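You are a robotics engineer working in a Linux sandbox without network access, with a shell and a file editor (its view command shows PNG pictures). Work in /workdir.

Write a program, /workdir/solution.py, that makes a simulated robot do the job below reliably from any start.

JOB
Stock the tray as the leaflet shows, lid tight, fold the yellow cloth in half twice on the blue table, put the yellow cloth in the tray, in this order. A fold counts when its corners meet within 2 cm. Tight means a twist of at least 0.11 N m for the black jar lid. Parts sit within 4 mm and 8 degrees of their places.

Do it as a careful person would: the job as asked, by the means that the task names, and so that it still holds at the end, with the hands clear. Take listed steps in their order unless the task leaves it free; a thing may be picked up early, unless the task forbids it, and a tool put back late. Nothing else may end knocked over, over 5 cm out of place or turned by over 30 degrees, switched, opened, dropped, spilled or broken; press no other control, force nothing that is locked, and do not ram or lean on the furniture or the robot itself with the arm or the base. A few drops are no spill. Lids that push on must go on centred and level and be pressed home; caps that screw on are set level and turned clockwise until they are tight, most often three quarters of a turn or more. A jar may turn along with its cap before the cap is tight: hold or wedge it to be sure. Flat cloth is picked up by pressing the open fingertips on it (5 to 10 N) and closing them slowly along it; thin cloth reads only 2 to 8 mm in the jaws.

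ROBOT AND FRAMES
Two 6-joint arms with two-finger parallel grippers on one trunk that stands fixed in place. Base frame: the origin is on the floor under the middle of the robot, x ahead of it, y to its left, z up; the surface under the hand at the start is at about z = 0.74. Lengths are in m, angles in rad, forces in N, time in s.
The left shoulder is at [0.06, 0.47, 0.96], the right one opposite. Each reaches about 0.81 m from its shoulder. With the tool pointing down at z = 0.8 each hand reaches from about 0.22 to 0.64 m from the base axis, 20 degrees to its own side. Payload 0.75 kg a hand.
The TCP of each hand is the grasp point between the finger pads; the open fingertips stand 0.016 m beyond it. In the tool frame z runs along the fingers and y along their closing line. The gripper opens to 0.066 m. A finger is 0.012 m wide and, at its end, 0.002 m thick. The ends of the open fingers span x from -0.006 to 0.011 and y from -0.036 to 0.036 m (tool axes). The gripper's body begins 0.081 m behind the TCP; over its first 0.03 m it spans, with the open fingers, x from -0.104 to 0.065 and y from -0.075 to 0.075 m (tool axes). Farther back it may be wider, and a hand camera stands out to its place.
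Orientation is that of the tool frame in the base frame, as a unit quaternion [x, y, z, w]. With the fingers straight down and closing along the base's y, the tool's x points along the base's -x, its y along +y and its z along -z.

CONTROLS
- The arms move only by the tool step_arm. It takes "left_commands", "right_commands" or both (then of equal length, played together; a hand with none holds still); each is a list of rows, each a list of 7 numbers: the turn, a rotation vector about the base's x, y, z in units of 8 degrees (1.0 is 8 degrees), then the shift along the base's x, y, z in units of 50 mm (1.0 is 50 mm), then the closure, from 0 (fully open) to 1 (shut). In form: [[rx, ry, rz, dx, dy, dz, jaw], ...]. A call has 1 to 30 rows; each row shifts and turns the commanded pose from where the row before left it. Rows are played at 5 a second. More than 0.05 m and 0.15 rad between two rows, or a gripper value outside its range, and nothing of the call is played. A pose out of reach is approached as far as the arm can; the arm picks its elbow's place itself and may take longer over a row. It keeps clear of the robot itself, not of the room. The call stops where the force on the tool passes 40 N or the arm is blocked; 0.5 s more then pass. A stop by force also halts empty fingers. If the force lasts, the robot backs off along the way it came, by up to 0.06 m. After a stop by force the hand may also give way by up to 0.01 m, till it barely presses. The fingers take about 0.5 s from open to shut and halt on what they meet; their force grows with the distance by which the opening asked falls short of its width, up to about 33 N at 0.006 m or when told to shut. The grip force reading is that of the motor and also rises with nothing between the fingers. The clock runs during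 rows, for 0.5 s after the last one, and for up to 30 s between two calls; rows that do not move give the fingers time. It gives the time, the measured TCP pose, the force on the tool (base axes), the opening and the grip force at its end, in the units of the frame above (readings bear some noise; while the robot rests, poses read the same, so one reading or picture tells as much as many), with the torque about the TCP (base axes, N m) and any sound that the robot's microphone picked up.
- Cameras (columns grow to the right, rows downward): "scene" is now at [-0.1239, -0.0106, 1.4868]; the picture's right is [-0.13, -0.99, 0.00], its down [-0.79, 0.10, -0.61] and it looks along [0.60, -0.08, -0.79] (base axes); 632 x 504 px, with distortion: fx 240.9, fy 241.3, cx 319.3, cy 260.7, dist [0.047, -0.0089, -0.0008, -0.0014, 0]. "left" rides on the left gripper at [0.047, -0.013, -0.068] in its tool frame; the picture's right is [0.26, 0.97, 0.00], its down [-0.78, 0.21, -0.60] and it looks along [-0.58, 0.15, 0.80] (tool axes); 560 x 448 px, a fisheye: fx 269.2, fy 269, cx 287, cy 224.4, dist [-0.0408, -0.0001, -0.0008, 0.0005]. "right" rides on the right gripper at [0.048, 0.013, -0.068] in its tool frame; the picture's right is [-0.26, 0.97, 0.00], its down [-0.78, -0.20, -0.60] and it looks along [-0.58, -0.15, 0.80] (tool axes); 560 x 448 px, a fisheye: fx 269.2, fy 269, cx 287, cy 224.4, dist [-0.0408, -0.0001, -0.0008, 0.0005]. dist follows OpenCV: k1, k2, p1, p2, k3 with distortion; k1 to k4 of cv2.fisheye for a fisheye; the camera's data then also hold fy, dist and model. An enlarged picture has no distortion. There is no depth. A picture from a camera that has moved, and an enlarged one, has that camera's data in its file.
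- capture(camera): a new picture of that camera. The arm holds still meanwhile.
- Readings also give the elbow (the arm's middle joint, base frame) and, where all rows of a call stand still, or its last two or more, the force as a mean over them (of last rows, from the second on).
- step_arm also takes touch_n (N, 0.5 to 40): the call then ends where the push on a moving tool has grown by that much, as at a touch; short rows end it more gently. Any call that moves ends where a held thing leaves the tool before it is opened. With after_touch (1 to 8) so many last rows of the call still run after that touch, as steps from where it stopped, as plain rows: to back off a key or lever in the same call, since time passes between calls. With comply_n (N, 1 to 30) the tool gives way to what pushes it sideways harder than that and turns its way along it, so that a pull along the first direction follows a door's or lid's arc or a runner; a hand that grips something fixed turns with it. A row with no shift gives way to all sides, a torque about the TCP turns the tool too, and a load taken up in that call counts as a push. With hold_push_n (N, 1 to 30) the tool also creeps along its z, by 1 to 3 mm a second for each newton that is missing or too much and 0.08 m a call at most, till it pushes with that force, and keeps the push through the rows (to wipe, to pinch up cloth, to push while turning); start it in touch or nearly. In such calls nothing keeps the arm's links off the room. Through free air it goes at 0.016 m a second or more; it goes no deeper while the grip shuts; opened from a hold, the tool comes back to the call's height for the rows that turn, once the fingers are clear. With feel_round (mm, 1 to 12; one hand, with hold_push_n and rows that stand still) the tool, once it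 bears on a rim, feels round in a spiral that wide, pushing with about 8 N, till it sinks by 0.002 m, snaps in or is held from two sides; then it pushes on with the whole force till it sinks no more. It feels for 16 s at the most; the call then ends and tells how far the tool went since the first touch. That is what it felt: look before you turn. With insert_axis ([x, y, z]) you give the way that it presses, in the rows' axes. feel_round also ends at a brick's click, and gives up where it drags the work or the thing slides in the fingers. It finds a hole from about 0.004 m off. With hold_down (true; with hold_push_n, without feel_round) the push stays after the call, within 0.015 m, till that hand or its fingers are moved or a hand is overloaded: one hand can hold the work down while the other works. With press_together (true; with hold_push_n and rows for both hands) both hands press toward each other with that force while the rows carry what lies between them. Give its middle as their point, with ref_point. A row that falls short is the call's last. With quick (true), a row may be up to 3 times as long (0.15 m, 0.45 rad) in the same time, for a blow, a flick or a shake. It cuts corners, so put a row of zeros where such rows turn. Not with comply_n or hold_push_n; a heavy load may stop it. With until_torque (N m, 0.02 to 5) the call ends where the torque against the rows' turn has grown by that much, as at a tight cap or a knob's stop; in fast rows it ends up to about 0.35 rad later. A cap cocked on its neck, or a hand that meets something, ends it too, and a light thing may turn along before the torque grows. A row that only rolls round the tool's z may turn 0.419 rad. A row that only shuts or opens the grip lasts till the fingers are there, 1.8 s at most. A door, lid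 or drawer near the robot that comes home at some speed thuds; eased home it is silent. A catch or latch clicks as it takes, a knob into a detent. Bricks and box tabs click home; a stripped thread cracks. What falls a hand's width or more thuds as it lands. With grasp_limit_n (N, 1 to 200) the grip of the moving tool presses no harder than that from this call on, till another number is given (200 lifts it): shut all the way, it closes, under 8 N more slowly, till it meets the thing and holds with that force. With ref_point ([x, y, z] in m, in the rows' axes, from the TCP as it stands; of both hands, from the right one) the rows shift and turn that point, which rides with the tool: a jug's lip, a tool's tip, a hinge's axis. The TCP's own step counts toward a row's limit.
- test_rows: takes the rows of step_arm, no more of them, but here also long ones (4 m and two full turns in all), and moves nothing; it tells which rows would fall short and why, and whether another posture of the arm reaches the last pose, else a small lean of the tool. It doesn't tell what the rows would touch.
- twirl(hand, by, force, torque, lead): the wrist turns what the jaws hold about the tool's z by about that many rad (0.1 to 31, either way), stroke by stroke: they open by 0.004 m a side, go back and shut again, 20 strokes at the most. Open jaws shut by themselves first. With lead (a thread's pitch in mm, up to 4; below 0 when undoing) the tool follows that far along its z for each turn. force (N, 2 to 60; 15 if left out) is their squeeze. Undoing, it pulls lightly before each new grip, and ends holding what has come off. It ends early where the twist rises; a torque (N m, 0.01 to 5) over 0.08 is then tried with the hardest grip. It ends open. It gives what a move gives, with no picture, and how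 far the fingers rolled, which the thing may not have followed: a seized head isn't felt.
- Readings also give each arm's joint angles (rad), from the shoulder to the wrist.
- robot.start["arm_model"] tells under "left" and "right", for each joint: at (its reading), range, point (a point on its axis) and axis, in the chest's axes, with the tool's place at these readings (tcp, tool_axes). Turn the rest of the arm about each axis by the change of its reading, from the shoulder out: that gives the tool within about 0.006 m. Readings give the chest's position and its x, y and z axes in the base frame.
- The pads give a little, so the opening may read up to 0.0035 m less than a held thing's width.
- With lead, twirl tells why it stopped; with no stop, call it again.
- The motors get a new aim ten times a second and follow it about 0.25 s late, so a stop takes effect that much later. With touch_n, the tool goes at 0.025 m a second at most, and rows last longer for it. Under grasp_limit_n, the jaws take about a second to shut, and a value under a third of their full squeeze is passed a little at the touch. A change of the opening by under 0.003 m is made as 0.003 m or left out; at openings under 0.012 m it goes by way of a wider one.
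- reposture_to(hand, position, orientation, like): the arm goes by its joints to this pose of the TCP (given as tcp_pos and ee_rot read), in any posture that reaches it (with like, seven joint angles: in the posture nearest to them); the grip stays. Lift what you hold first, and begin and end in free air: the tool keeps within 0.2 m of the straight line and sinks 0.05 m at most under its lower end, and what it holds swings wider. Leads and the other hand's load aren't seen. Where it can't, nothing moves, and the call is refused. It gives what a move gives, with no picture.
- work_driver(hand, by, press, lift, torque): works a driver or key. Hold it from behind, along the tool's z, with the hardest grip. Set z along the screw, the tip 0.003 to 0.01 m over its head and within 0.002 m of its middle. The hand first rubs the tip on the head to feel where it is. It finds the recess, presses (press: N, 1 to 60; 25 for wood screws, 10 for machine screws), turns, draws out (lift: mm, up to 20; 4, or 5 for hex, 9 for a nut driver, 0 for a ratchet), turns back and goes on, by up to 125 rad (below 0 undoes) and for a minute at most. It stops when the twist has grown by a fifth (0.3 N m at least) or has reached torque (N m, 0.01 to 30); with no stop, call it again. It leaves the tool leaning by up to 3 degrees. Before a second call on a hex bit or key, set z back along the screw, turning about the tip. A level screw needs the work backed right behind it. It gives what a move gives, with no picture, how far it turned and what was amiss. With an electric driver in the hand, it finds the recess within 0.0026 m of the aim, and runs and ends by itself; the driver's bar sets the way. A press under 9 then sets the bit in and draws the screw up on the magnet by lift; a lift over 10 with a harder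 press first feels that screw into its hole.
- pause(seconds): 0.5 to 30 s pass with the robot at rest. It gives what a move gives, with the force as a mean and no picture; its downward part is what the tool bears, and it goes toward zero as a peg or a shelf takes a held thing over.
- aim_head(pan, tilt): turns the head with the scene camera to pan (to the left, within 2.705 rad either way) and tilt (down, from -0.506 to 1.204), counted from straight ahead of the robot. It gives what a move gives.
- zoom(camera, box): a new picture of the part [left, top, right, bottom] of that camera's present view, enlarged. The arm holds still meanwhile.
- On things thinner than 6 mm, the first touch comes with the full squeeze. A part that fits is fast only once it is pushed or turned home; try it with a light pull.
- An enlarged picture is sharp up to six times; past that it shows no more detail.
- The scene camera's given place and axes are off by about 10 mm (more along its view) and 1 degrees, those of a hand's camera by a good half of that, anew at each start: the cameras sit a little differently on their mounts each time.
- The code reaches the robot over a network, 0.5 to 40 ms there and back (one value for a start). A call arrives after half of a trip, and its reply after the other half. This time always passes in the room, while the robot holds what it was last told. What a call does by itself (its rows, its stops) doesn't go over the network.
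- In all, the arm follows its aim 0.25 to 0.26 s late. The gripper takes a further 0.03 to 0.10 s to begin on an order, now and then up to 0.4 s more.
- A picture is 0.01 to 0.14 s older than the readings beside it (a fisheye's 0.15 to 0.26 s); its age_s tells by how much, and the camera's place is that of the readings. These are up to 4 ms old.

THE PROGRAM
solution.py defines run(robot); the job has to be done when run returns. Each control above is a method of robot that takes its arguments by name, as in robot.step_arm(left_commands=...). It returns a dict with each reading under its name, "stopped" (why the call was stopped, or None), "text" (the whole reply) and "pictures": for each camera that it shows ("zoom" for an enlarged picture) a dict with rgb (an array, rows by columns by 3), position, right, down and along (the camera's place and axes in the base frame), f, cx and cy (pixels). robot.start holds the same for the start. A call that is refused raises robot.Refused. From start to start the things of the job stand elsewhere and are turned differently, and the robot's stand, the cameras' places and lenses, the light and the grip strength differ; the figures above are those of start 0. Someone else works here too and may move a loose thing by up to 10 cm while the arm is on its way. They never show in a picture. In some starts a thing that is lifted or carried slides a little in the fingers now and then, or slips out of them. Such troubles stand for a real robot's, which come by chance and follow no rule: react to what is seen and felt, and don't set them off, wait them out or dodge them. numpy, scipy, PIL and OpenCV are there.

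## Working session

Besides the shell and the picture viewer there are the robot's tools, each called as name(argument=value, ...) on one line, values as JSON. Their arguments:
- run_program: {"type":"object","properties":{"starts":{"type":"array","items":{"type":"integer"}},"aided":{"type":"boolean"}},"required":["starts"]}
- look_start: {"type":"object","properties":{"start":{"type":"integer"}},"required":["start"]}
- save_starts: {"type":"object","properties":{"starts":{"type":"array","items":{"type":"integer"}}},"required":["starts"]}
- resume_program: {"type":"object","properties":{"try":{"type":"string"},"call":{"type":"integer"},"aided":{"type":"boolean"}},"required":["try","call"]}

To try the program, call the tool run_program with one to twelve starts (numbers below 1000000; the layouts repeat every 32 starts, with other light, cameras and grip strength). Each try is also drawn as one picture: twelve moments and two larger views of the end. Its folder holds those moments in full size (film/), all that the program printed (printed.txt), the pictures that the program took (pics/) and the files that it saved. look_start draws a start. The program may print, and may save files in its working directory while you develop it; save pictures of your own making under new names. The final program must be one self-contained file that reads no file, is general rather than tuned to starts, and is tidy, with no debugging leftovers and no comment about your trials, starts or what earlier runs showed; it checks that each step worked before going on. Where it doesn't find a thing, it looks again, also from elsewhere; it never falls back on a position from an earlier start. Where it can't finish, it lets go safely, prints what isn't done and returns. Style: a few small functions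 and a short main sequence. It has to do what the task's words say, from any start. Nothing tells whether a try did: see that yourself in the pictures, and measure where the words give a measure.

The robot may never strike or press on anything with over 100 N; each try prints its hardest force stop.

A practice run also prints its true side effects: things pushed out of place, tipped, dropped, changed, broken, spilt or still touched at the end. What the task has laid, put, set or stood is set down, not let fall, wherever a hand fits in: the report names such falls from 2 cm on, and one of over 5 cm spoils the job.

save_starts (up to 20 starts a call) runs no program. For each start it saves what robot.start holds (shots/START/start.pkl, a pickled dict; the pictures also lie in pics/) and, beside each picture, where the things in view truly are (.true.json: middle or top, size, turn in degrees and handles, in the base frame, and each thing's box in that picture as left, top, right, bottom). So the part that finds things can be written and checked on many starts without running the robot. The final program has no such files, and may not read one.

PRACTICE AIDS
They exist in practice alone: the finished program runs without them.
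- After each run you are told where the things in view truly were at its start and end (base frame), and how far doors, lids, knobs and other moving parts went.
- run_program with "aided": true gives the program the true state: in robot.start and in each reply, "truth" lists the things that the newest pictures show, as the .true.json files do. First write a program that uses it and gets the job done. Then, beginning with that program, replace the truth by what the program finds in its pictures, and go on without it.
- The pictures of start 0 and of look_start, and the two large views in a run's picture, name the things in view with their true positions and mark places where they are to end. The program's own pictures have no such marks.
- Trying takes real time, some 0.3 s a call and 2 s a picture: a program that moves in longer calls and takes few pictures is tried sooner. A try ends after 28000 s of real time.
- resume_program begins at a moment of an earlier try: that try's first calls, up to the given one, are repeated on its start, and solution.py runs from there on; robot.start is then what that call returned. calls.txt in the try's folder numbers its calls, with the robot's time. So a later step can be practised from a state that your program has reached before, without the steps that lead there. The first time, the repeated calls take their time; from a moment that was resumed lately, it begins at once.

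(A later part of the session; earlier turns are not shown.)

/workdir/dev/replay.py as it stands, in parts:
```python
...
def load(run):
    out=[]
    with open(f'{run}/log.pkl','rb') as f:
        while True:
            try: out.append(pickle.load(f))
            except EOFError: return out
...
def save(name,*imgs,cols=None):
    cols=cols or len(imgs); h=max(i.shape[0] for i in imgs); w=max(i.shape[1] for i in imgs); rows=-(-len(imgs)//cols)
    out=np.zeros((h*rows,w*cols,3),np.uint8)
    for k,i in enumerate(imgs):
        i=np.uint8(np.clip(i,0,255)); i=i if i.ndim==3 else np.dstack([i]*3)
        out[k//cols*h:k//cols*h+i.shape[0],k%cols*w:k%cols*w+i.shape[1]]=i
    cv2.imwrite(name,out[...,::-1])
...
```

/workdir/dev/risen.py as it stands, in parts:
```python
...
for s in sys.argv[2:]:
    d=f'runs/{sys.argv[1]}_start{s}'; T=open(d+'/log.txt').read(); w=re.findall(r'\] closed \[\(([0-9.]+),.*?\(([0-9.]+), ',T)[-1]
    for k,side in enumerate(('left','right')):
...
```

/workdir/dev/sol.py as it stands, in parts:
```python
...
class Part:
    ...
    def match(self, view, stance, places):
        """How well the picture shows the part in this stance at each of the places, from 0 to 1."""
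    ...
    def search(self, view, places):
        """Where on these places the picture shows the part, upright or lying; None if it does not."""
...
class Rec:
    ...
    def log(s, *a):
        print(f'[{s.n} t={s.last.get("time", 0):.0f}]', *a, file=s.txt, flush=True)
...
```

```bash
cd /workdir; cat dev/k45.py | head -30; grep -n "" runs/046_start194/log.txt | sed -n '/t=268\]/,/t=336\]/p' | cut -c1-220 | head -60; ls runs/046_start194 | tail -5
```

```text
from replay import *
from h44 import events
imgs=[]
for run in sorted(glob.glob(f'runs/{sys.argv[1]}_start*')):
    E=events(run+'/log.txt'); L={e[0]:e for e in load(run)}; b=None
    for i,s in enumerate(E):
        if s[0]=='seen1':
            b=b or restore(None,open(sorted(glob.glob(f'{run}/*.state'))[-1],'rb').read())
            n=s[3]
            while 'zoom' not in L[n][3]['pictures']: n-=1
            v=View(withpics(run,L[n])['pictures']['zoom'],b.correction); c=s[1]/1000; o=Outline(b,v,c.mean(0),0.3); q=o.quad()
            for k in range(4):
                p=c[length(c-q.corners[k]).argmin()]; mid=q.corners[k]+0.025*unit(c.mean(0)-p); R=0.045
                g=plane_grid(mid[:2]-R,mid[:2]+R,R/75,0.742)[::-1,::-1]; img=np.uint8(sample(v.rgb,v.project(g))).copy()
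                u=v.eye+(p-v.eye)*(0.742-v.eye[2])/(p[2]-v.eye[2]); cv2.circle(img,tuple(int(round(u)) for u in (75-(u-mid)*75/R)[1::-1]),2,(255,0,0),-1)
                cv2.putText(img,f'{run[14:]} d{1000*length((p-q.corners[k])[:2]):.0f} z{1000*p[2]-741:.0f}',(3,80),0,0.5,(255,255,255),1,cv2.LINE_AA); imgs.append(img[:150,:150])
save('/tmp/m.png',*imgs,cols=12)
151:[174 t=268] move right [ 0.3  -0.45  1.06] [ 0.5  1.4  3.7  0.  -0.8  0.3] [5.5 1.3 2.1] 0.0399 
152:[175 t=268] snap spread ([[0.278, 0.217, 0.748], [0.585, 0.211, 0.746], [0.594, -0.095, 0.741], [0.285, -0.095, 0.744]], 0.99) [307, 306, 309, 312, 444, 429] []
153:[175 t=268] flat [317. 317. 317. 320.] [7. 4. 9. 2.] -0.006 0.004 0
154:[176 t=268] quad 1 [317. 318. 316. 318.] [8. 4. 8. 2.] [0.4342 0.0633 0.742 ] 0.2
155:[176 t=268] state seen1 [[0.278, 0.217, 0.748], [0.585, 0.211, 0.746], [0.594, -0.095, 0.741], [0.285, -0.095, 0.744]] [('left', [0.2986, 0.4517, 1.0486], 0.0399, np.float64(-0.02)), ('right', [0.2987, -0.4486, 1.047
156:[176 t=268] smooth 1 0 11 11 117
157:[177 t=273] move right [0.4091 0.037  0.8081] [-0.9 -1.4  0.8 -0.8  0.5 -0.2] [ -8. -12.   2.] 0.0 
158:[178 t=274] move right [0.4091 0.037  0.7881] [ 1.4  2.   1.   0.3 -0.2 -0. ] [0.5 1.4 3.6] 0.0 
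159:[179 t=274] move right [0.4091 0.037  0.7746] [-0.1 -0.5  0.1  0.3 -0.2  0. ] [0.6 0.3 3.4] 0.0 
160:[180 t=275] move right [0.4091 0.037  0.7674] [-0.5 -0.7 -0.6 -0.1  0.1 -0. ] [ -8.5 -12.6   1.8] 0.0 
161:[181 t=276] move right [0.4091 0.037  0.7628] [ 1.   1.5  0.9 -0.1 -0.  -0. ] [ -9.1 -14.4   1.8] 0.0 
162:[182 t=277] move right [0.4091 0.037  0.7601] [-0.9 -0.  -2.2 -0.1  0.2  0.3] [11.7 15.8  0.6] 0.0 
163:[183 t=278] bear right [-2.1 -1.9 -0.2  1.6 -1.   0.1] [ 8.2 12.   3.6]
164:[184 t=283] move left [0.5593 0.1905 0.8081] [ 1.8 -1.8  2.6  0.1  0.5  0.1] [ 1.1 -0.9  2.6] 0.0 
165:[185 t=284] move left [0.5593 0.1905 0.7881] [ 0.2  0.7  0.2  0.3 -0.1 -0. ] [ 3.2 -2.4  2. ] 0.0 
166:[186 t=284] move left [0.5593 0.1905 0.7742] [-0.8 -0.7 -1.1 -0.1  0.1  0.2] [-1.3  1.1  3.3] 0.0 
167:[187 t=285] move left [0.5593 0.1905 0.7666] [-0.4 -0.6 -0.3 -0.2  0.1 -0. ] [-1.4  0.1  2.4] 0.0 
168:[188 t=286] move left [0.5593 0.1905 0.7622] [-0.2  0.8 -0.9  0.2  0.1 -0.2] [-2.8  1.5  2.8] 0.0 
169:[189 t=286] move left [0.5593 0.1905 0.7601] [ 1.2 -0.4  0.9 -0.3 -0.5  0.2] [ 3.  -3.4  2.9] 0.0 
170:[190 t=288] bear left [ 0.3  0.2  0.9 -0.7 -1.1  0.2] [ 9.2 -5.5  7.8]
171:[191 t=292] move left [0.5946 0.2259 0.759 ] [-11.5 -19.    0.2  -0.2   0.3  -1.3] [-14.7   2.8   9.3] 0.0 
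172:[193 t=294] move2 left [0.583  0.2069 0.8092] [-0.1 -1.5 -1.1  0.2  0.1 -0.1] [15.1 -7.6 -5.2] 0.0 
173:[195 t=296] move2 right [0.4069 0.0351 0.8079] [-2.2 -2.1 -7.1 -1.   0.5  0.1] [ 0.3  2.  -4.9] 0.0 
174:[196 t=299] move left [0.3  0.45 1.06] [-2.2 -0.4  1.8 -0.5 -0.5 -0.3] [ 6.3 -0.2  3.3] 0.0 
175:[197 t=302] move right [ 0.3  -0.45  1.06] [ 0.2  0.8  1.9 -0.2 -0.7 -0.4] [ 1.7  0.  -4.4] 0.0 
176:[197 t=302] smooth 1 2 6 12 68
177:[198 t=307] move left [0.4573 0.0907 0.8081] [ 1.2 -1.4  2.1  0.4 -0.   0.1] [ 2.2 -0.7  2.1] 0.0 
178:[199 t=308] move left [0.4573 0.0907 0.7881] [ 0.7 -1.  -0.6 -0.1 -0.   0. ] [ 2.5 -2.8  2.8] 0.0 
179:[200 t=308] move left [0.4573 0.0907 0.7738] [ 0.1  1.1  0.  -0.   0.4  0. ] [ 2.4 -2.3  3.2] 0.0 
180:[201 t=309] move left [0.4573 0.0907 0.7669] [ 1.4  0.6  1.  -0.1 -0.2  0.1] [ 2.6 -1.5  3.8] 0.0 
181:[202 t=310] move left [0.4573 0.0907 0.7639] [-0.4 -1.2 -0.2 -0.1 -0.2  0.1] [ 2.4 -1.3  3.6] 0.0 
182:[203 t=311] move left [0.4573 0.0907 0.7601] [-1.4  0.1 -1.7  0.1  0.  -0.1] [-5.4  4.5  4.6] 0.0 
183:[204 t=312] bear left [-1.2  0.2  0.2 -0.8 -0.9 -0.1] [ 4.  -3.9 14.3]
184:[205 t=317] move right [ 0.3076 -0.0642  0.808 ] [ 1.  -0.8  1.8  0.2  0.2 -0.1] [0.2 1.3 2.9] 0.0 
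185:[206 t=317] move right [ 0.3076 -0.0642  0.788 ] [0.4 0.4 0.  0.2 0.  0.1] [-0.4  1.7  4. ] 0.0 
186:[207 t=318] move right [ 0.3076 -0.0642  0.774 ] [-0.9 -1.  -1.3 -0.6  0.  -0.1] [-1.3 -2.3  2.7] 0.0 
187:[208 t=319] move right [ 0.3076 -0.0642  0.7664] [-0.2  1.9  0.9  0.5 -0.2  0.1] [-1.8  0.   3.1] 0.0 
188:[209 t=320] move right [ 0.3076 -0.0642  0.7632] [ 0.2 -0.7 -0.5  0.   0.2  0.1] [-2.1 -2.3  3.3] 0.0 
189:[210 t=320] move right [ 0.3076 -0.0642  0.76  ] [ 0.3 -0.   0.3 -0.2 -0.1  0. ] [-3.7 -6.9  3.9] 0.0 
190:[211 t=322] bear right [ 0.8  0.4 -0.8  1.  -0.9 -0.1] [ 1.9  4.2 11. ]
191:[212 t=326] move right [ 0.2722 -0.1     0.7573] [ 8.4  2.7  0.   1.9 -0.8 -0.4] [6.6 9.5 6.6] 0.0 
192:[214 t=328] move2 right [ 0.2806 -0.0972  0.8073] [-2.1 -3.7 -9.2 -1.2  0.6 -0.1] [ 2.9  5.1 -5.5] 0.0 
193:[216 t=330] move2 left [0.4561 0.091  0.8082] [-0.4  1.9 -4.3  0.1  0.6  0. ] [ 8.1 -8.6 -5.2] 0.0 
194:[217 t=333] move left [0.3  0.45 1.06] [-0.5  0.9  1.6  0.3 -0.7  0. ] [ 1.7  0.6 -2.6] 0.0 
195:[218 t=336] move right [ 0.3  -0.45  1.06] [-1.7 -0.2 -0.9 -0.1 -0.5 -0.1] [ 0.6 -0.6 -4.2] 0.0 
p0331_right.png
p0337_zoom.png
pics
printed.txt
solution.py
```

```bash
cd /workdir; cat > dev/q46.py <<'E'
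from replay import *
import re
from h44 import events
imgs=[]
want=sys.argv[2].split(','); runs=sys.argv[3:]
for s in runs:
    run=f'runs/{sys.argv[1]}_start{s}'
    L={e[0]:e for e in load(run)}
    for line in open(run+'/log.txt'):
        m=re.match(r'\[(\d+) t=(\d+)\] state (\w+) (\[\[.*?\]\])',line)
        if m and m[3] in want:
            n=int(m[1])
            while 'zoom' not in L[n][3].get('pictures',{}): n-=1
            img=cv2.imread(f'{run}/p{n:04d}_zoom.png')[...,::-1].copy()
            img=cv2.resize(img,(380,int(380*img.shape[0]/img.shape[1])),interpolation=cv2.INTER_AREA)
            cv2.putText(img,f'{s} t{m[2]} {m[3]}',(3,16),0,0.55,(255,255,255),2,cv2.LINE_AA); imgs.append(img)
H=max(i.shape[0] for i in imgs); imgs=[np.pad(i,((0,H-i.shape[0]),(0,0),(0,0))) for i in imgs]
save('/tmp/m.png',*imgs,cols=4)
E
cd dev >/dev/null; cd ..; python3 dev/q46.py 046 seen1 194 202 118 28
```

```text
(no output)
```

View /tmp/m.png

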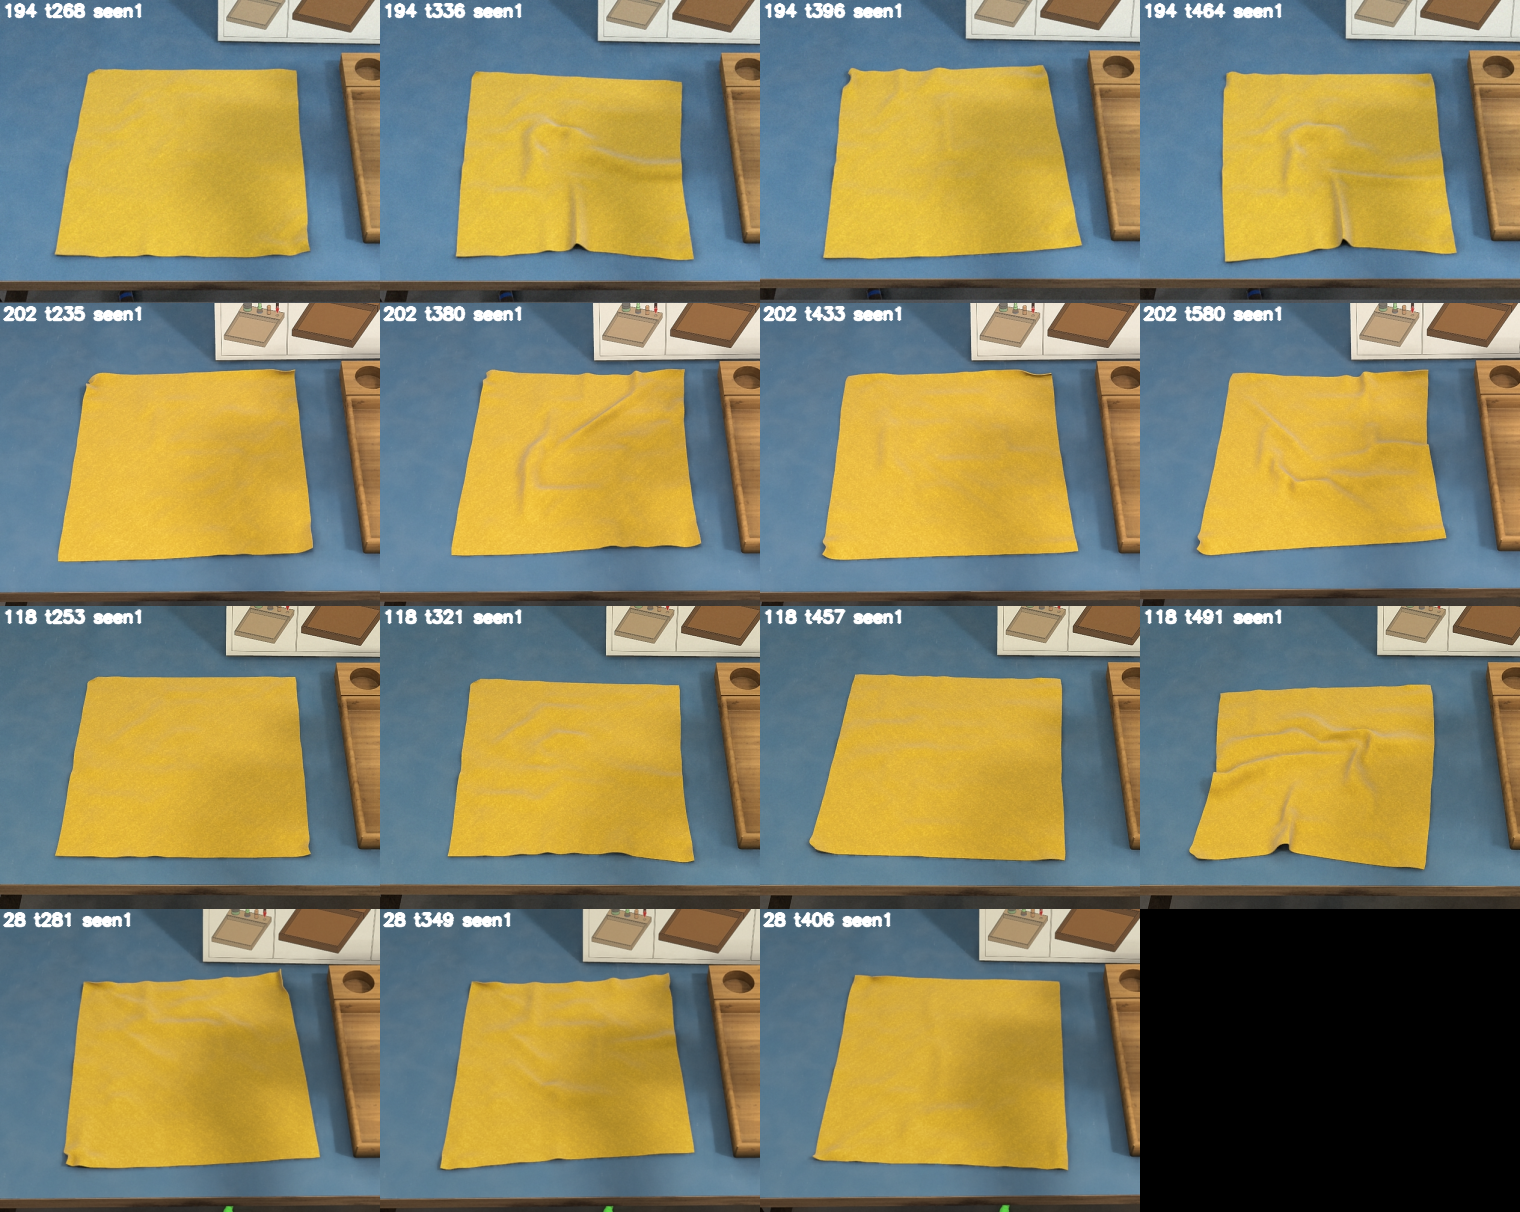

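```bash
cd /workdir; cat dev/h44.py | head -30; python3 - <<'E'
import re,numpy as np,itertools
for s in (28,30):
    print('==',s)
    for line in open(f'runs/046_start{s}/log.txt'):
        m=re.match(r'\[(\d+) t=(\d+)\] state (\w+) (\[\[.*?\]\])',line)
        if m and int(m[2])>255:
            c=np.array(eval(m[4]))*1000
            d=[(round(np.linalg.norm(c[i]-c[j])),round(np.linalg.norm((c[i]-c[j])[:2]))) for i,j in itertools.combinations(range(4),2) if np.linalg.norm(c[i]-c[j])<110]
            print(m[2],m[3],c.round().astype(int).tolist(),d)
        elif re.search('closed|mismatch|\] pinch|\] sweep',line) and int(re.search(r't=(\d+)',line)[1])>400: print('   ',line[:150].strip())
E
python3 dev/q46.py 046 seen2,seen4,seen5 28 30
```

```text
import re,sys,glob,numpy as np
np.set_printoptions(suppress=True,linewidth=220)
def events(f):
    out=[]
    for l in open(f):
        n=int(l[1:].split()[0]) if l.startswith('[') else 0
        m=re.search(r'\] state (\w+) (\[\[.*?\]\]) (\[.*\])',l)
        if m: out.append((m[1],np.array(eval(m[2]))*1000,eval(m[3].replace('np.float64','')),n))
        m=re.search(r'\] snap (\w+) \((\[\[.*?\]\]), ([0-9.]+)\)',l)
        if m: out.append((m[1],np.array(eval(m[2]))*1000,None,n))
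    return out
I=lambda v:str(np.round(v).astype(int).tolist()).replace(' ','').ljust(10)
if __name__=='__main__':
 for f in sorted(glob.glob(f'runs/{sys.argv[1]}_start*/log.txt')):
  E=events(f); txt=open(f).read(); print(f.split('/')[1],re.search(r'variant (.*)',txt)[1][14:], re.findall(r'\] trouble (.*)',txt))
  for i,e in enumerate(E):
    if e[0]=='fold1':
        c=e[1]; o=np.argsort(c[:,1])[::-1]; l,r=sorted(o[:2],key=lambda k:c[k,2]),sorted(o[2:],key=lambda k:c[k,2]); print('   fold1 top-bottom L',I((c[l[1]]-c[l[0]])[:2]),'R',I((c[r[1]]-c[r[0]])[:2]))
    if not e[0].startswith('flat'): continue
    c=e[1]; o=np.argsort(c[:,0]); near,far=o[:2],o[2:]
    if e[0]=='flat1': near,far=near[np.argsort(-c[near,1])],far[np.argsort(-c[far,1])]
    else: near,far=near[np.argsort(c[near,2])],far[np.argsort(c[far,2])]
    print('  ',e[0],'len',I(c[far,0]-c[near,0]),'' if e[0]=='flat1' else 'B-A near '+I((c[near[1]]-c[near[0]])[:2])+' far '+I((c[far[1]]-c[far[0]])[:2]))
    for s in E[i+1:]:
        d=s[1]
        if s[0] in('down','closed','risen'):
            t=np.array([a[1] for a in s[2]])*1000; tt=t if e[0]=='flat1' else t[[0,0]]
            print('      ',s[0].ljust(7),'pred',I(d[near,0]+d[far,0]-2*tt[:,0]),'moved',I(d[near,0]-c[near,0]),I(d[far,0]-c[far,0]),'lat',I(d[near,1]-d[far,1]),'w',[round(a[2]*1000,1) for a in s[2]] if s[0]!='down' else [a[3] for a in s[2]])
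        elif s[0] in('hang','drawn','low','fold1','fold2','stow1','end'):
            g=d[near]-d[far]
== 28
281 seen1 [[597, 208, 745], [612, -91, 755], [298, -121, 741], [287, 190, 749]] []
349 seen1 [[597, 196, 744], [611, -104, 747], [304, -114, 741], [283, 197, 746]] []
406 seen1 [[296, 227, 750], [279, -84, 741], [595, -94, 741], [606, 217, 747]] []
428 down [[296, 228, 750], [279, -84, 741], [595, -94, 741], [606, 217, 747]] []
    [270 t=435] closed 0.036 [('left', 0.0024), ('right', 0.0022)]
438 risen [[320, 229, 750], [301, -84, 741], [566, -96, 741], [577, 217, 747]] []
454 seen2 [[294, 213, 756], [292, -98, 743], [296, -101, 741], [293, 215, 741]] [(15, 2), (5, 5)]
    [279 t=454] mismatch 6
492 seen2 [[586, 115, 756], [274, 120, 743], [271, 116, 741], [587, 117, 741]] [(15, 2), (5, 5)]
513 down [[587, 115, 756], [277, 122, 743], [274, 118, 741], [587, 117, 741]] [(15, 2), (5, 5)]
    [314 t=531] closed 0.04 [('left', 0.0073), ('right', 0.007)]
536 failed [[587, 113, 756], [282, 122, 743], [276, 119, 741], [588, 115, 741]] [(15, 2), (7, 7)]
546 seen2 [[587, 113, 756], [282, 122, 743], [276, 119, 741], [588, 115, 741]] [(15, 2), (7, 7)]
568 down [[588, 113, 756], [282, 122, 743], [276, 119, 741], [589, 115, 741]] [(15, 2), (7, 7)]
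    [337 t=577] closed 0.048 [('left', 0.0035), ('right', 0.0068)]
582 failed [[583, 113, 756], [282, 120, 743], [273, 117, 741], [584, 115, 741]] [(15, 2), (10, 9)]
593 seen2 [[583, 113, 756], [282, 120, 743], [273, 117, 741], [584, 115, 741]] [(15, 2), (10, 9)]
615 down [[584, 114, 755], [282, 120, 743], [273, 117, 741], [584, 115, 741]] [(14, 1), (10, 9)]
    [360 t=623] closed 0.044 [('left', 0.0034), ('right', 0.0034)]
625 risen [[558, 105, 756], [310, 112, 743], [300, 108, 741], [557, 108, 741]] [(15, 3), (11, 11)]
642 seen4 [[305, 75, 741], [304, 61, 749], [291, 55, 747], [296, 67, 745]] [(16, 14), (25, 24), (13, 12), (14, 14), (11, 10), (13, 13)]
    [369 t=642] mismatch 35
676 seen4 [[303, 76, 741], [297, 63, 748], [289, 58, 746], [292, 70, 744]] [(16, 14), (23, 23), (13, 13), (10, 9), (9, 9), (13, 12)]
    [391 t=676] mismatch 18
    [401 t=696] sweep right 0.0036 moved [-16.4 -10.9  -1.5] of 20 [ 4.3  4.1 10.7]
    [406 t=698] pinch right [0.4592 0.0016 0.748 ] 5 [-0.2   0.57 -0.8 ] width 0.0034 0 tips [ 0.4249 -0.0013  0.7457] truth ([[0.294, 0.079, 0.741], [0.2
698 stow1 [[294, 79, 741], [292, 65, 748], [280, 61, 747], [283, 73, 744]] [(16, 14), (24, 23), (13, 13), (13, 13), (13, 12), (13, 12)]
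718 seen5 [[491, -198, 747], [475, -205, 754], [471, -191, 754], [486, -189, 752]] [(19, 17), (22, 21), (11, 10), (15, 15), (20, 19), (15, 15)]
    [412 t=718] mismatch 22
== 30
262 seen1 [[601, 211, 742], [602, -96, 749], [289, -106, 741], [287, 208, 741]] []
283 down [[601, 211, 742], [602, -96, 749], [290, -106, 741], [287, 208, 741]] []
293 risen [[573, 212, 742], [571, -98, 749], [311, -104, 741], [314, 211, 741]] []
311 seen2 [[295, 225, 741], [289, -90, 744], [289, -92, 749], [300, 219, 744]] [(8, 8), (5, 2)]
378 seen2 [[280, 219, 741], [274, -87, 743], [276, -88, 747], [289, 208, 743]] [(14, 14), (5, 2)]
416 seen2 [[588, 126, 741], [276, 127, 744], [275, 126, 747], [578, 117, 743]] [(14, 13), (3, 1)]
438 down [[588, 126, 741], [276, 127, 744], [275, 126, 747], [578, 117, 743]] [(14, 13), (3, 1)]
    [266 t=442] closed 0.043 [('left', 0.0093), ('right', 0.009)] stopped in row 9 (left hand): the held thing left the tool;
    [267 t=454] closed 0.043 [('left', 0.0083), ('right', 0.0032)]
464 failed [[586, 127, 741], [277, 124, 743], [276, 123, 746], [575, 118, 743]] [(14, 14), (3, 1)]
475 seen2 [[586, 127, 741], [277, 124, 743], [276, 123, 746], [575, 118, 743]] [(14, 14), (3, 1)]
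497 down [[586, 127, 741], [278, 125, 743], [277, 124, 747], [575, 118, 743]] [(14, 14), (4, 1)]
    [291 t=502] closed 0.048 [('left', 0.0036), ('right', 0.0069)]
508 failed [[592, 126, 741], [282, 127, 743], [281, 126, 746], [572, 120, 743]] [(21, 21), (3, 1)]
519 seen2 [[592, 126, 741], [282, 127, 743], [281, 126, 746], [572, 120, 743]] [(21, 21), (3, 1)]
539 down [[592, 126, 741], [283, 127, 743], [282, 127, 747], [572, 120, 743]] [(21, 21), (4, 1)]
    [314 t=549] closed 0.04 [('left', 0.0036), ('right', 0.0053)]
551 risen [[563, 120, 741], [312, 130, 744], [318, 133, 744], [545, 112, 744]] [(20, 20), (7, 7)]
570 seen4 [[297, 63, 742], [292, 63, 745], [303, 78, 747], [324, 62, 743]] [(6, 5), (17, 16), (27, 27), (19, 19), (32, 32), (27, 26)]
    [323 t=570] mismatch 30
607 seen4 [[297, 65, 741], [292, 66, 743], [294, 72, 747], [324, 63, 743]] [(5, 5), (10, 8), (27, 27), (7, 6), (32, 32), (32, 31)]
    [346 t=607] mismatch 17
    [356 t=620] sweep right 0.0217 moved [-4.8 -5.7 -0.1] of 20 [-5.  -3.2  9.1]
    [358 t=624] sweep right 0.0177 moved [-4.1 -2.6 -0.2] of 11 [8.8 5.4 9.2]
    [365 t=628] pinch right [0.4624 0.0275 0.748 ] 7 [-0.21  0.57 -0.8 ] width 0.0173 0 tips [0.4387 0.0235 0.7523] truth ([[0.274, 0.054, 0.742], [0.27,
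    [376 t=641] sweep right 0.0223 moved [-5.5 -6.4  1. ] of 20 [-4.5 -4.4  9.7]
    [378 t=644] sweep right 0.0199 moved [-4.1 -2.4  0.2] of 11 [-3.1 -4.3 10.2]
    [385 t=649] pinch right [0.4404 0.0428 0.748 ] 7 [-0.21  0.57 -0.8 ] width 0.0193 0 tips [0.4176 0.0384 0.7531] truth ([[0.246, 0.034, 0.742], [0.242,
    [395 t=667] sweep right 0.0051 moved [-15.3 -11.   -2.2] of 20 [10.2  8.1 10. ]
    [400 t=670] pinch right [0.4314 0.0131 0.748 ] 7 [-0.21  0.57 -0.8 ] width 0.0032 0 tips [0.3948 0.008  0.747 ] truth ([[0.239, 0.039, 0.742], [0.235,
670 stow1 [[239, 39, 742], [235, 40, 743], [237, 47, 748], [266, 43, 743]] [(4, 4), (10, 8), (27, 27), (9, 7), (31, 31), (30, 29)]
689 seen5 [[446, -185, 750], [447, -185, 752], [452, -184, 755], [450, -208, 749]] [(2, 1), (8, 6), (23, 23), (6, 5), (23, 23), (25, 24)]
    [406 t=689] mismatch 11<stdin>:10: SyntaxWarning: invalid escape sequence '\]'
```

View /tmp/m.png

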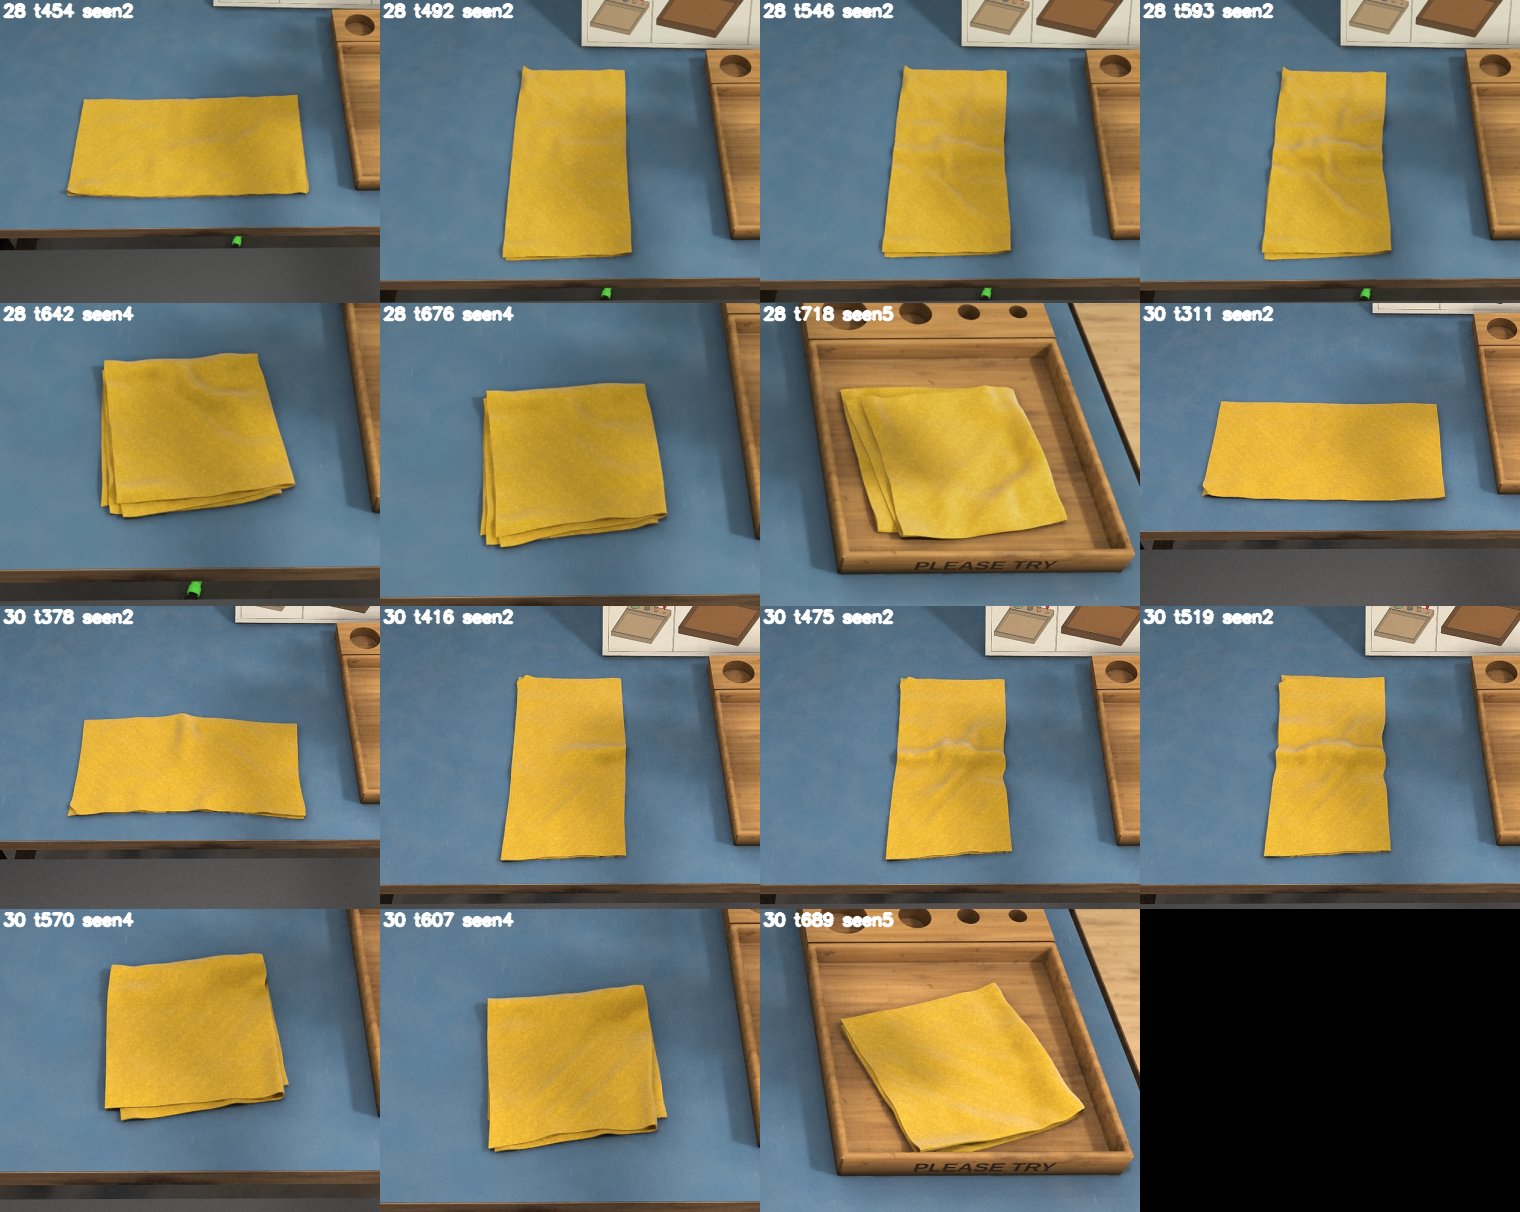

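```bash
cd /workdir; cat dev/h45b.py; python3 dev/h45b.py 045; grep -h "closed" runs/045_start*/log.txt | cut -c1-130 | head -50
```

```text
from h44 import *
for f in sorted(glob.glob(f'runs/{sys.argv[1]}_start*/log.txt')):
    E=events(f)
    for i,e in enumerate(E):
        if e[0]=='seen4' and E[i-1][0]=='risen':
            flat,down,risen=E[i-3:i]; c=flat[1]; o=np.argsort(c[:,0]); near,far=o[:2],o[2:]; near,far=near[np.argsort(c[near,2])],far[np.argsort(c[far,2])]
            k=np.r_[near,far]; t=np.array([a[1] for a in down[2]])*1000; r=np.array([a[1] for a in risen[2]])*1000
            print(f.split('/')[1][9:].ljust(4),down[3],'w',[round(a[2]*1000,1) for a in risen[2]],'tipL',I(t[0]-[0,0,740]),'roll',[a[3] for a in down[2]],'corner y',I(c[k,1]-t[0,1]),'x',I(c[k,0]-t[0,0]))
            print('        down moved',I(down[1][k,0]-c[k,0]),' risen moved x',I(risen[1][k,0]-c[k,0]),'y',I(risen[1][k,1]-c[k,1]),' tip moved',I(r[0]-t[0]),' end x',I(e[1][k,0]-e[1][k,0].mean()),'y',I(e[1][k,1]-e[1][k,1].mean()))
194  227 w [3.4, 3.2] tipL [430,118,2] roll [-0.01, 0.04] corner y [25,25,16,25] x [-158,-155,152,156]
        down moved [3,2,0,1]   risen moved x [31,39,-27,-28] y [-2,1,-2,-3]  tip moved [-2,-2,44]  end x [-5,2,4,0] y [-4,-1,-5,9]
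194  491 w [2.5, 1.9] tipL [428,117,2] roll [-0.26, 0.27] corner y [17,23,27,31] x [-154,-158,160,149]
        down moved [0,1,0,0]   risen moved x [33,35,-21,-21] y [11,9,-14,-15]  tip moved [-2,-3,46]  end x [4,-2,-12,8] y [-3,7,-6,3]
196  291 w [3.0, 2.9] tipL [429,116,1] roll [-0.56, -0.1] corner y [23,24,22,26] x [-154,-156,160,152]
        down moved [0,1,0,0]   risen moved x [25,26,-31,-33] y [-4,-6,1,-2]  tip moved [-3,-3,46]  end x [-5,-4,0,9] y [-8,-5,4,9]
27   349 w [2.7, 3.1] tipL [427,114,2] roll [-0.26, -0.19] corner y [26,16,26,18] x [-156,-127,167,153]
        down moved [1,1,0,0]   risen moved x [39,36,-27,-27] y [17,12,-3,-4]  tip moved [-2,-2,45]  end x [-3,24,-18,-2] y [10,-2,-4,-2]
27   560 w [2.0, 2.3] tipL [433,114,2] roll [-0.34, 0.39] corner y [28,30,16,12] x [-151,-161,165,138]
        down moved [3,3,0,0]   risen moved x [19,30,-24,-37] y [7,15,-6,-4]  tip moved [-3,-2,49]  end x [-14,6,-12,20] y [-24,23,-21,21]
28   235 w [2.3, 2.2] tipL [435,116,2] roll [-0.29, -0.05] corner y [23,21,24,29] x [-165,-156,150,154]
        down moved [2,1,0,0]   risen moved x [22,27,-29,-29] y [-9,-7,3,2]  tip moved [1,-6,45]   end x [-26,-8,6,30] y [-2,4,20,-22]
29   555 w [2.3, 3.2] tipL [431,125,0] roll [0.0, 0.25] corner y [14,8,30,37] x [-160,-160,155,151]
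        down moved [1,0,0,0]   risen moved x [24,34,-26,-37] y [4,11,1,7]  tip moved [-2,-3,48]  end x [-28,28,-24,24] y [-41,34,-29,36]
30   326 w [4.3, 1.9] tipL [433,117,1] roll [0.02, 0.02] corner y [31,28,24,30] x [-163,-152,155,153]
        down moved [3,3,0,0]   risen moved x [24,25,-29,-29] y [-7,-8,4,4]  tip moved [-2,-2,46]  end x [-7,6,-5,5] y [-5,-9,2,12]
82   283 w [2.1, 3.4] tipL [440,118,2] roll [-0.47, 0.11] corner y [24,26,23,25] x [-166,-162,145,150]
        down moved [1,1,0,0]   risen moved x [28,29,-21,-21] y [12,12,-1,-1]  tip moved [-3,-3,46]  end x [-6,0,0,7] y [-2,0,-5,8]
82   537 w [2.1, 3.4] tipL [434,120,2] roll [-0.12, 0.38] corner y [22,27,15,24] x [-164,-148,163,148]
        down moved [1,1,0,0]   risen moved x [35,29,-18,-20] y [15,11,-16,-16]  tip moved [0,-1,47]   end x [13,-12,-15,14] y [28,-23,-20,14]
87   272 w [1.9, 2.9] tipL [488,117,1] roll [-0.39, -0.03] corner y [33,35,25,19] x [-158,-161,157,135]
        down moved [1,1,0,0]   risen moved x [10,21,-15,-16] y [-3,4,-24,-20]  tip moved [-3,-3,46]  end x [-10,8,-20,23] y [-16,32,-38,22]
87   535 w [2.9, 2.7] tipL [492,116,2] roll [-0.7, -0.01] corner y [22,34,19,9] x [-157,-162,152,139]
        down moved [1,0,1,1]   risen moved x [29,30,-30,-34] y [11,11,9,9]  tip moved [0,-5,47]   end x [-4,-5,-4,13] y [-10,6,4,0]
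[184 t=289] closed [('left', 0.0023), ('right', 0.0019)] 
[228 t=376] closed [('left', 0.0036), ('right', 0.0034)] 
[268 t=451] closed [('right', 0.0015)] 
[448 t=736] closed [('left', 0.0036), ('right', 0.0021)] 
[492 t=818] closed [('left', 0.0025), ('right', 0.0021)] 
[246 t=381] closed [('left', 0.0061), ('right', 0.0066)] stopped in row 9 (left hand): the held thing left the tool; 
[247 t=382] closed [('left', 0.0025), ('right', 0.0029)] stopped in row 1 (right hand): the held thing left the tool;
[248 t=384] closed [('left', 0.0019), ('right', 0.0018)] 
[292 t=471] closed [('left', 0.0032), ('right', 0.0053)] 
[312 t=508] closed [('left', 0.0)] 
[319 t=492] closed [('left', 0.0066), ('right', 0.0053)] stopped in row 8 (right hand): the held thing left the tool;
[320 t=495] closed [('left', 0.002), ('right', 0.0019)] 
[445 t=701] closed [('left', 0.0038), ('right', 0.003)] stopped in row 9 (right hand): the held thing left the tool;
[446 t=703] closed [('left', 0.002), ('right', 0.0019)] 
[304 t=442] closed [('left', 0.0066), ('right', 0.0062)] stopped in row 8 (left hand): the held thing left the tool; 
[305 t=444] closed [('left', 0.002), ('right', 0.002)] 
[350 t=530] closed [('left', 0.0027), ('right', 0.0031)] 
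[369 t=566] closed [('left', 0.0)] 
[516 t=795] closed [('left', 0.002), ('right', 0.0047)] 
[561 t=882] closed [('left', 0.002), ('right', 0.0027)] 
[192 t=317] closed [('left', 0.002), ('right', 0.0024)] 
[236 t=399] closed [('left', 0.0036), ('right', 0.0035)] stopped in row 10 (left hand): the held thing left the tool;
[237 t=402] closed [('left', 0.0024), ('right', 0.0022)] 
[257 t=446] closed [('left', 0.0)] 
[511 t=798] closed [('left', 0.0021), ('right', 0.0023)] 
[556 t=883] closed [('left', 0.0023), ('right', 0.0032)] 
[283 t=449] closed [('left', 0.0025), ('right', 0.0019)] 
[327 t=543] closed [('left', 0.0046), ('right', 0.0042)] 
[347 t=579] closed [('left', 0.0065)] stopped in row 5 (left hand): the held thing left the tool; 
[348 t=582] closed [('left', 0.0)] 
[241 t=385] closed [('left', 0.0021), ('right', 0.0018)] 
[284 t=468] closed [('left', 0.0023), ('right', 0.0034)] 
[304 t=502] closed [('left', 0.013)] stopped in row 3 (left hand): the held thing left the tool; 
[305 t=505] closed [('left', 0.0065)] 
[494 t=823] closed [('left', 0.0036), ('right', 0.0039)] 
[538 t=911] closed [('left', 0.0049), ('right', 0.006)] 
[540 t=918] closed [('right', 0.0034)] 
[228 t=353] closed [('left', 0.0021), ('right', 0.0023)] 
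[273 t=441] closed [('left', 0.0019), ('right', 0.003)] 
[492 t=781] closed [('left', 0.0029), ('right', 0.0021)] 
[536 t=869] closed [('left', 0.003), ('right', 0.0029)] 
```

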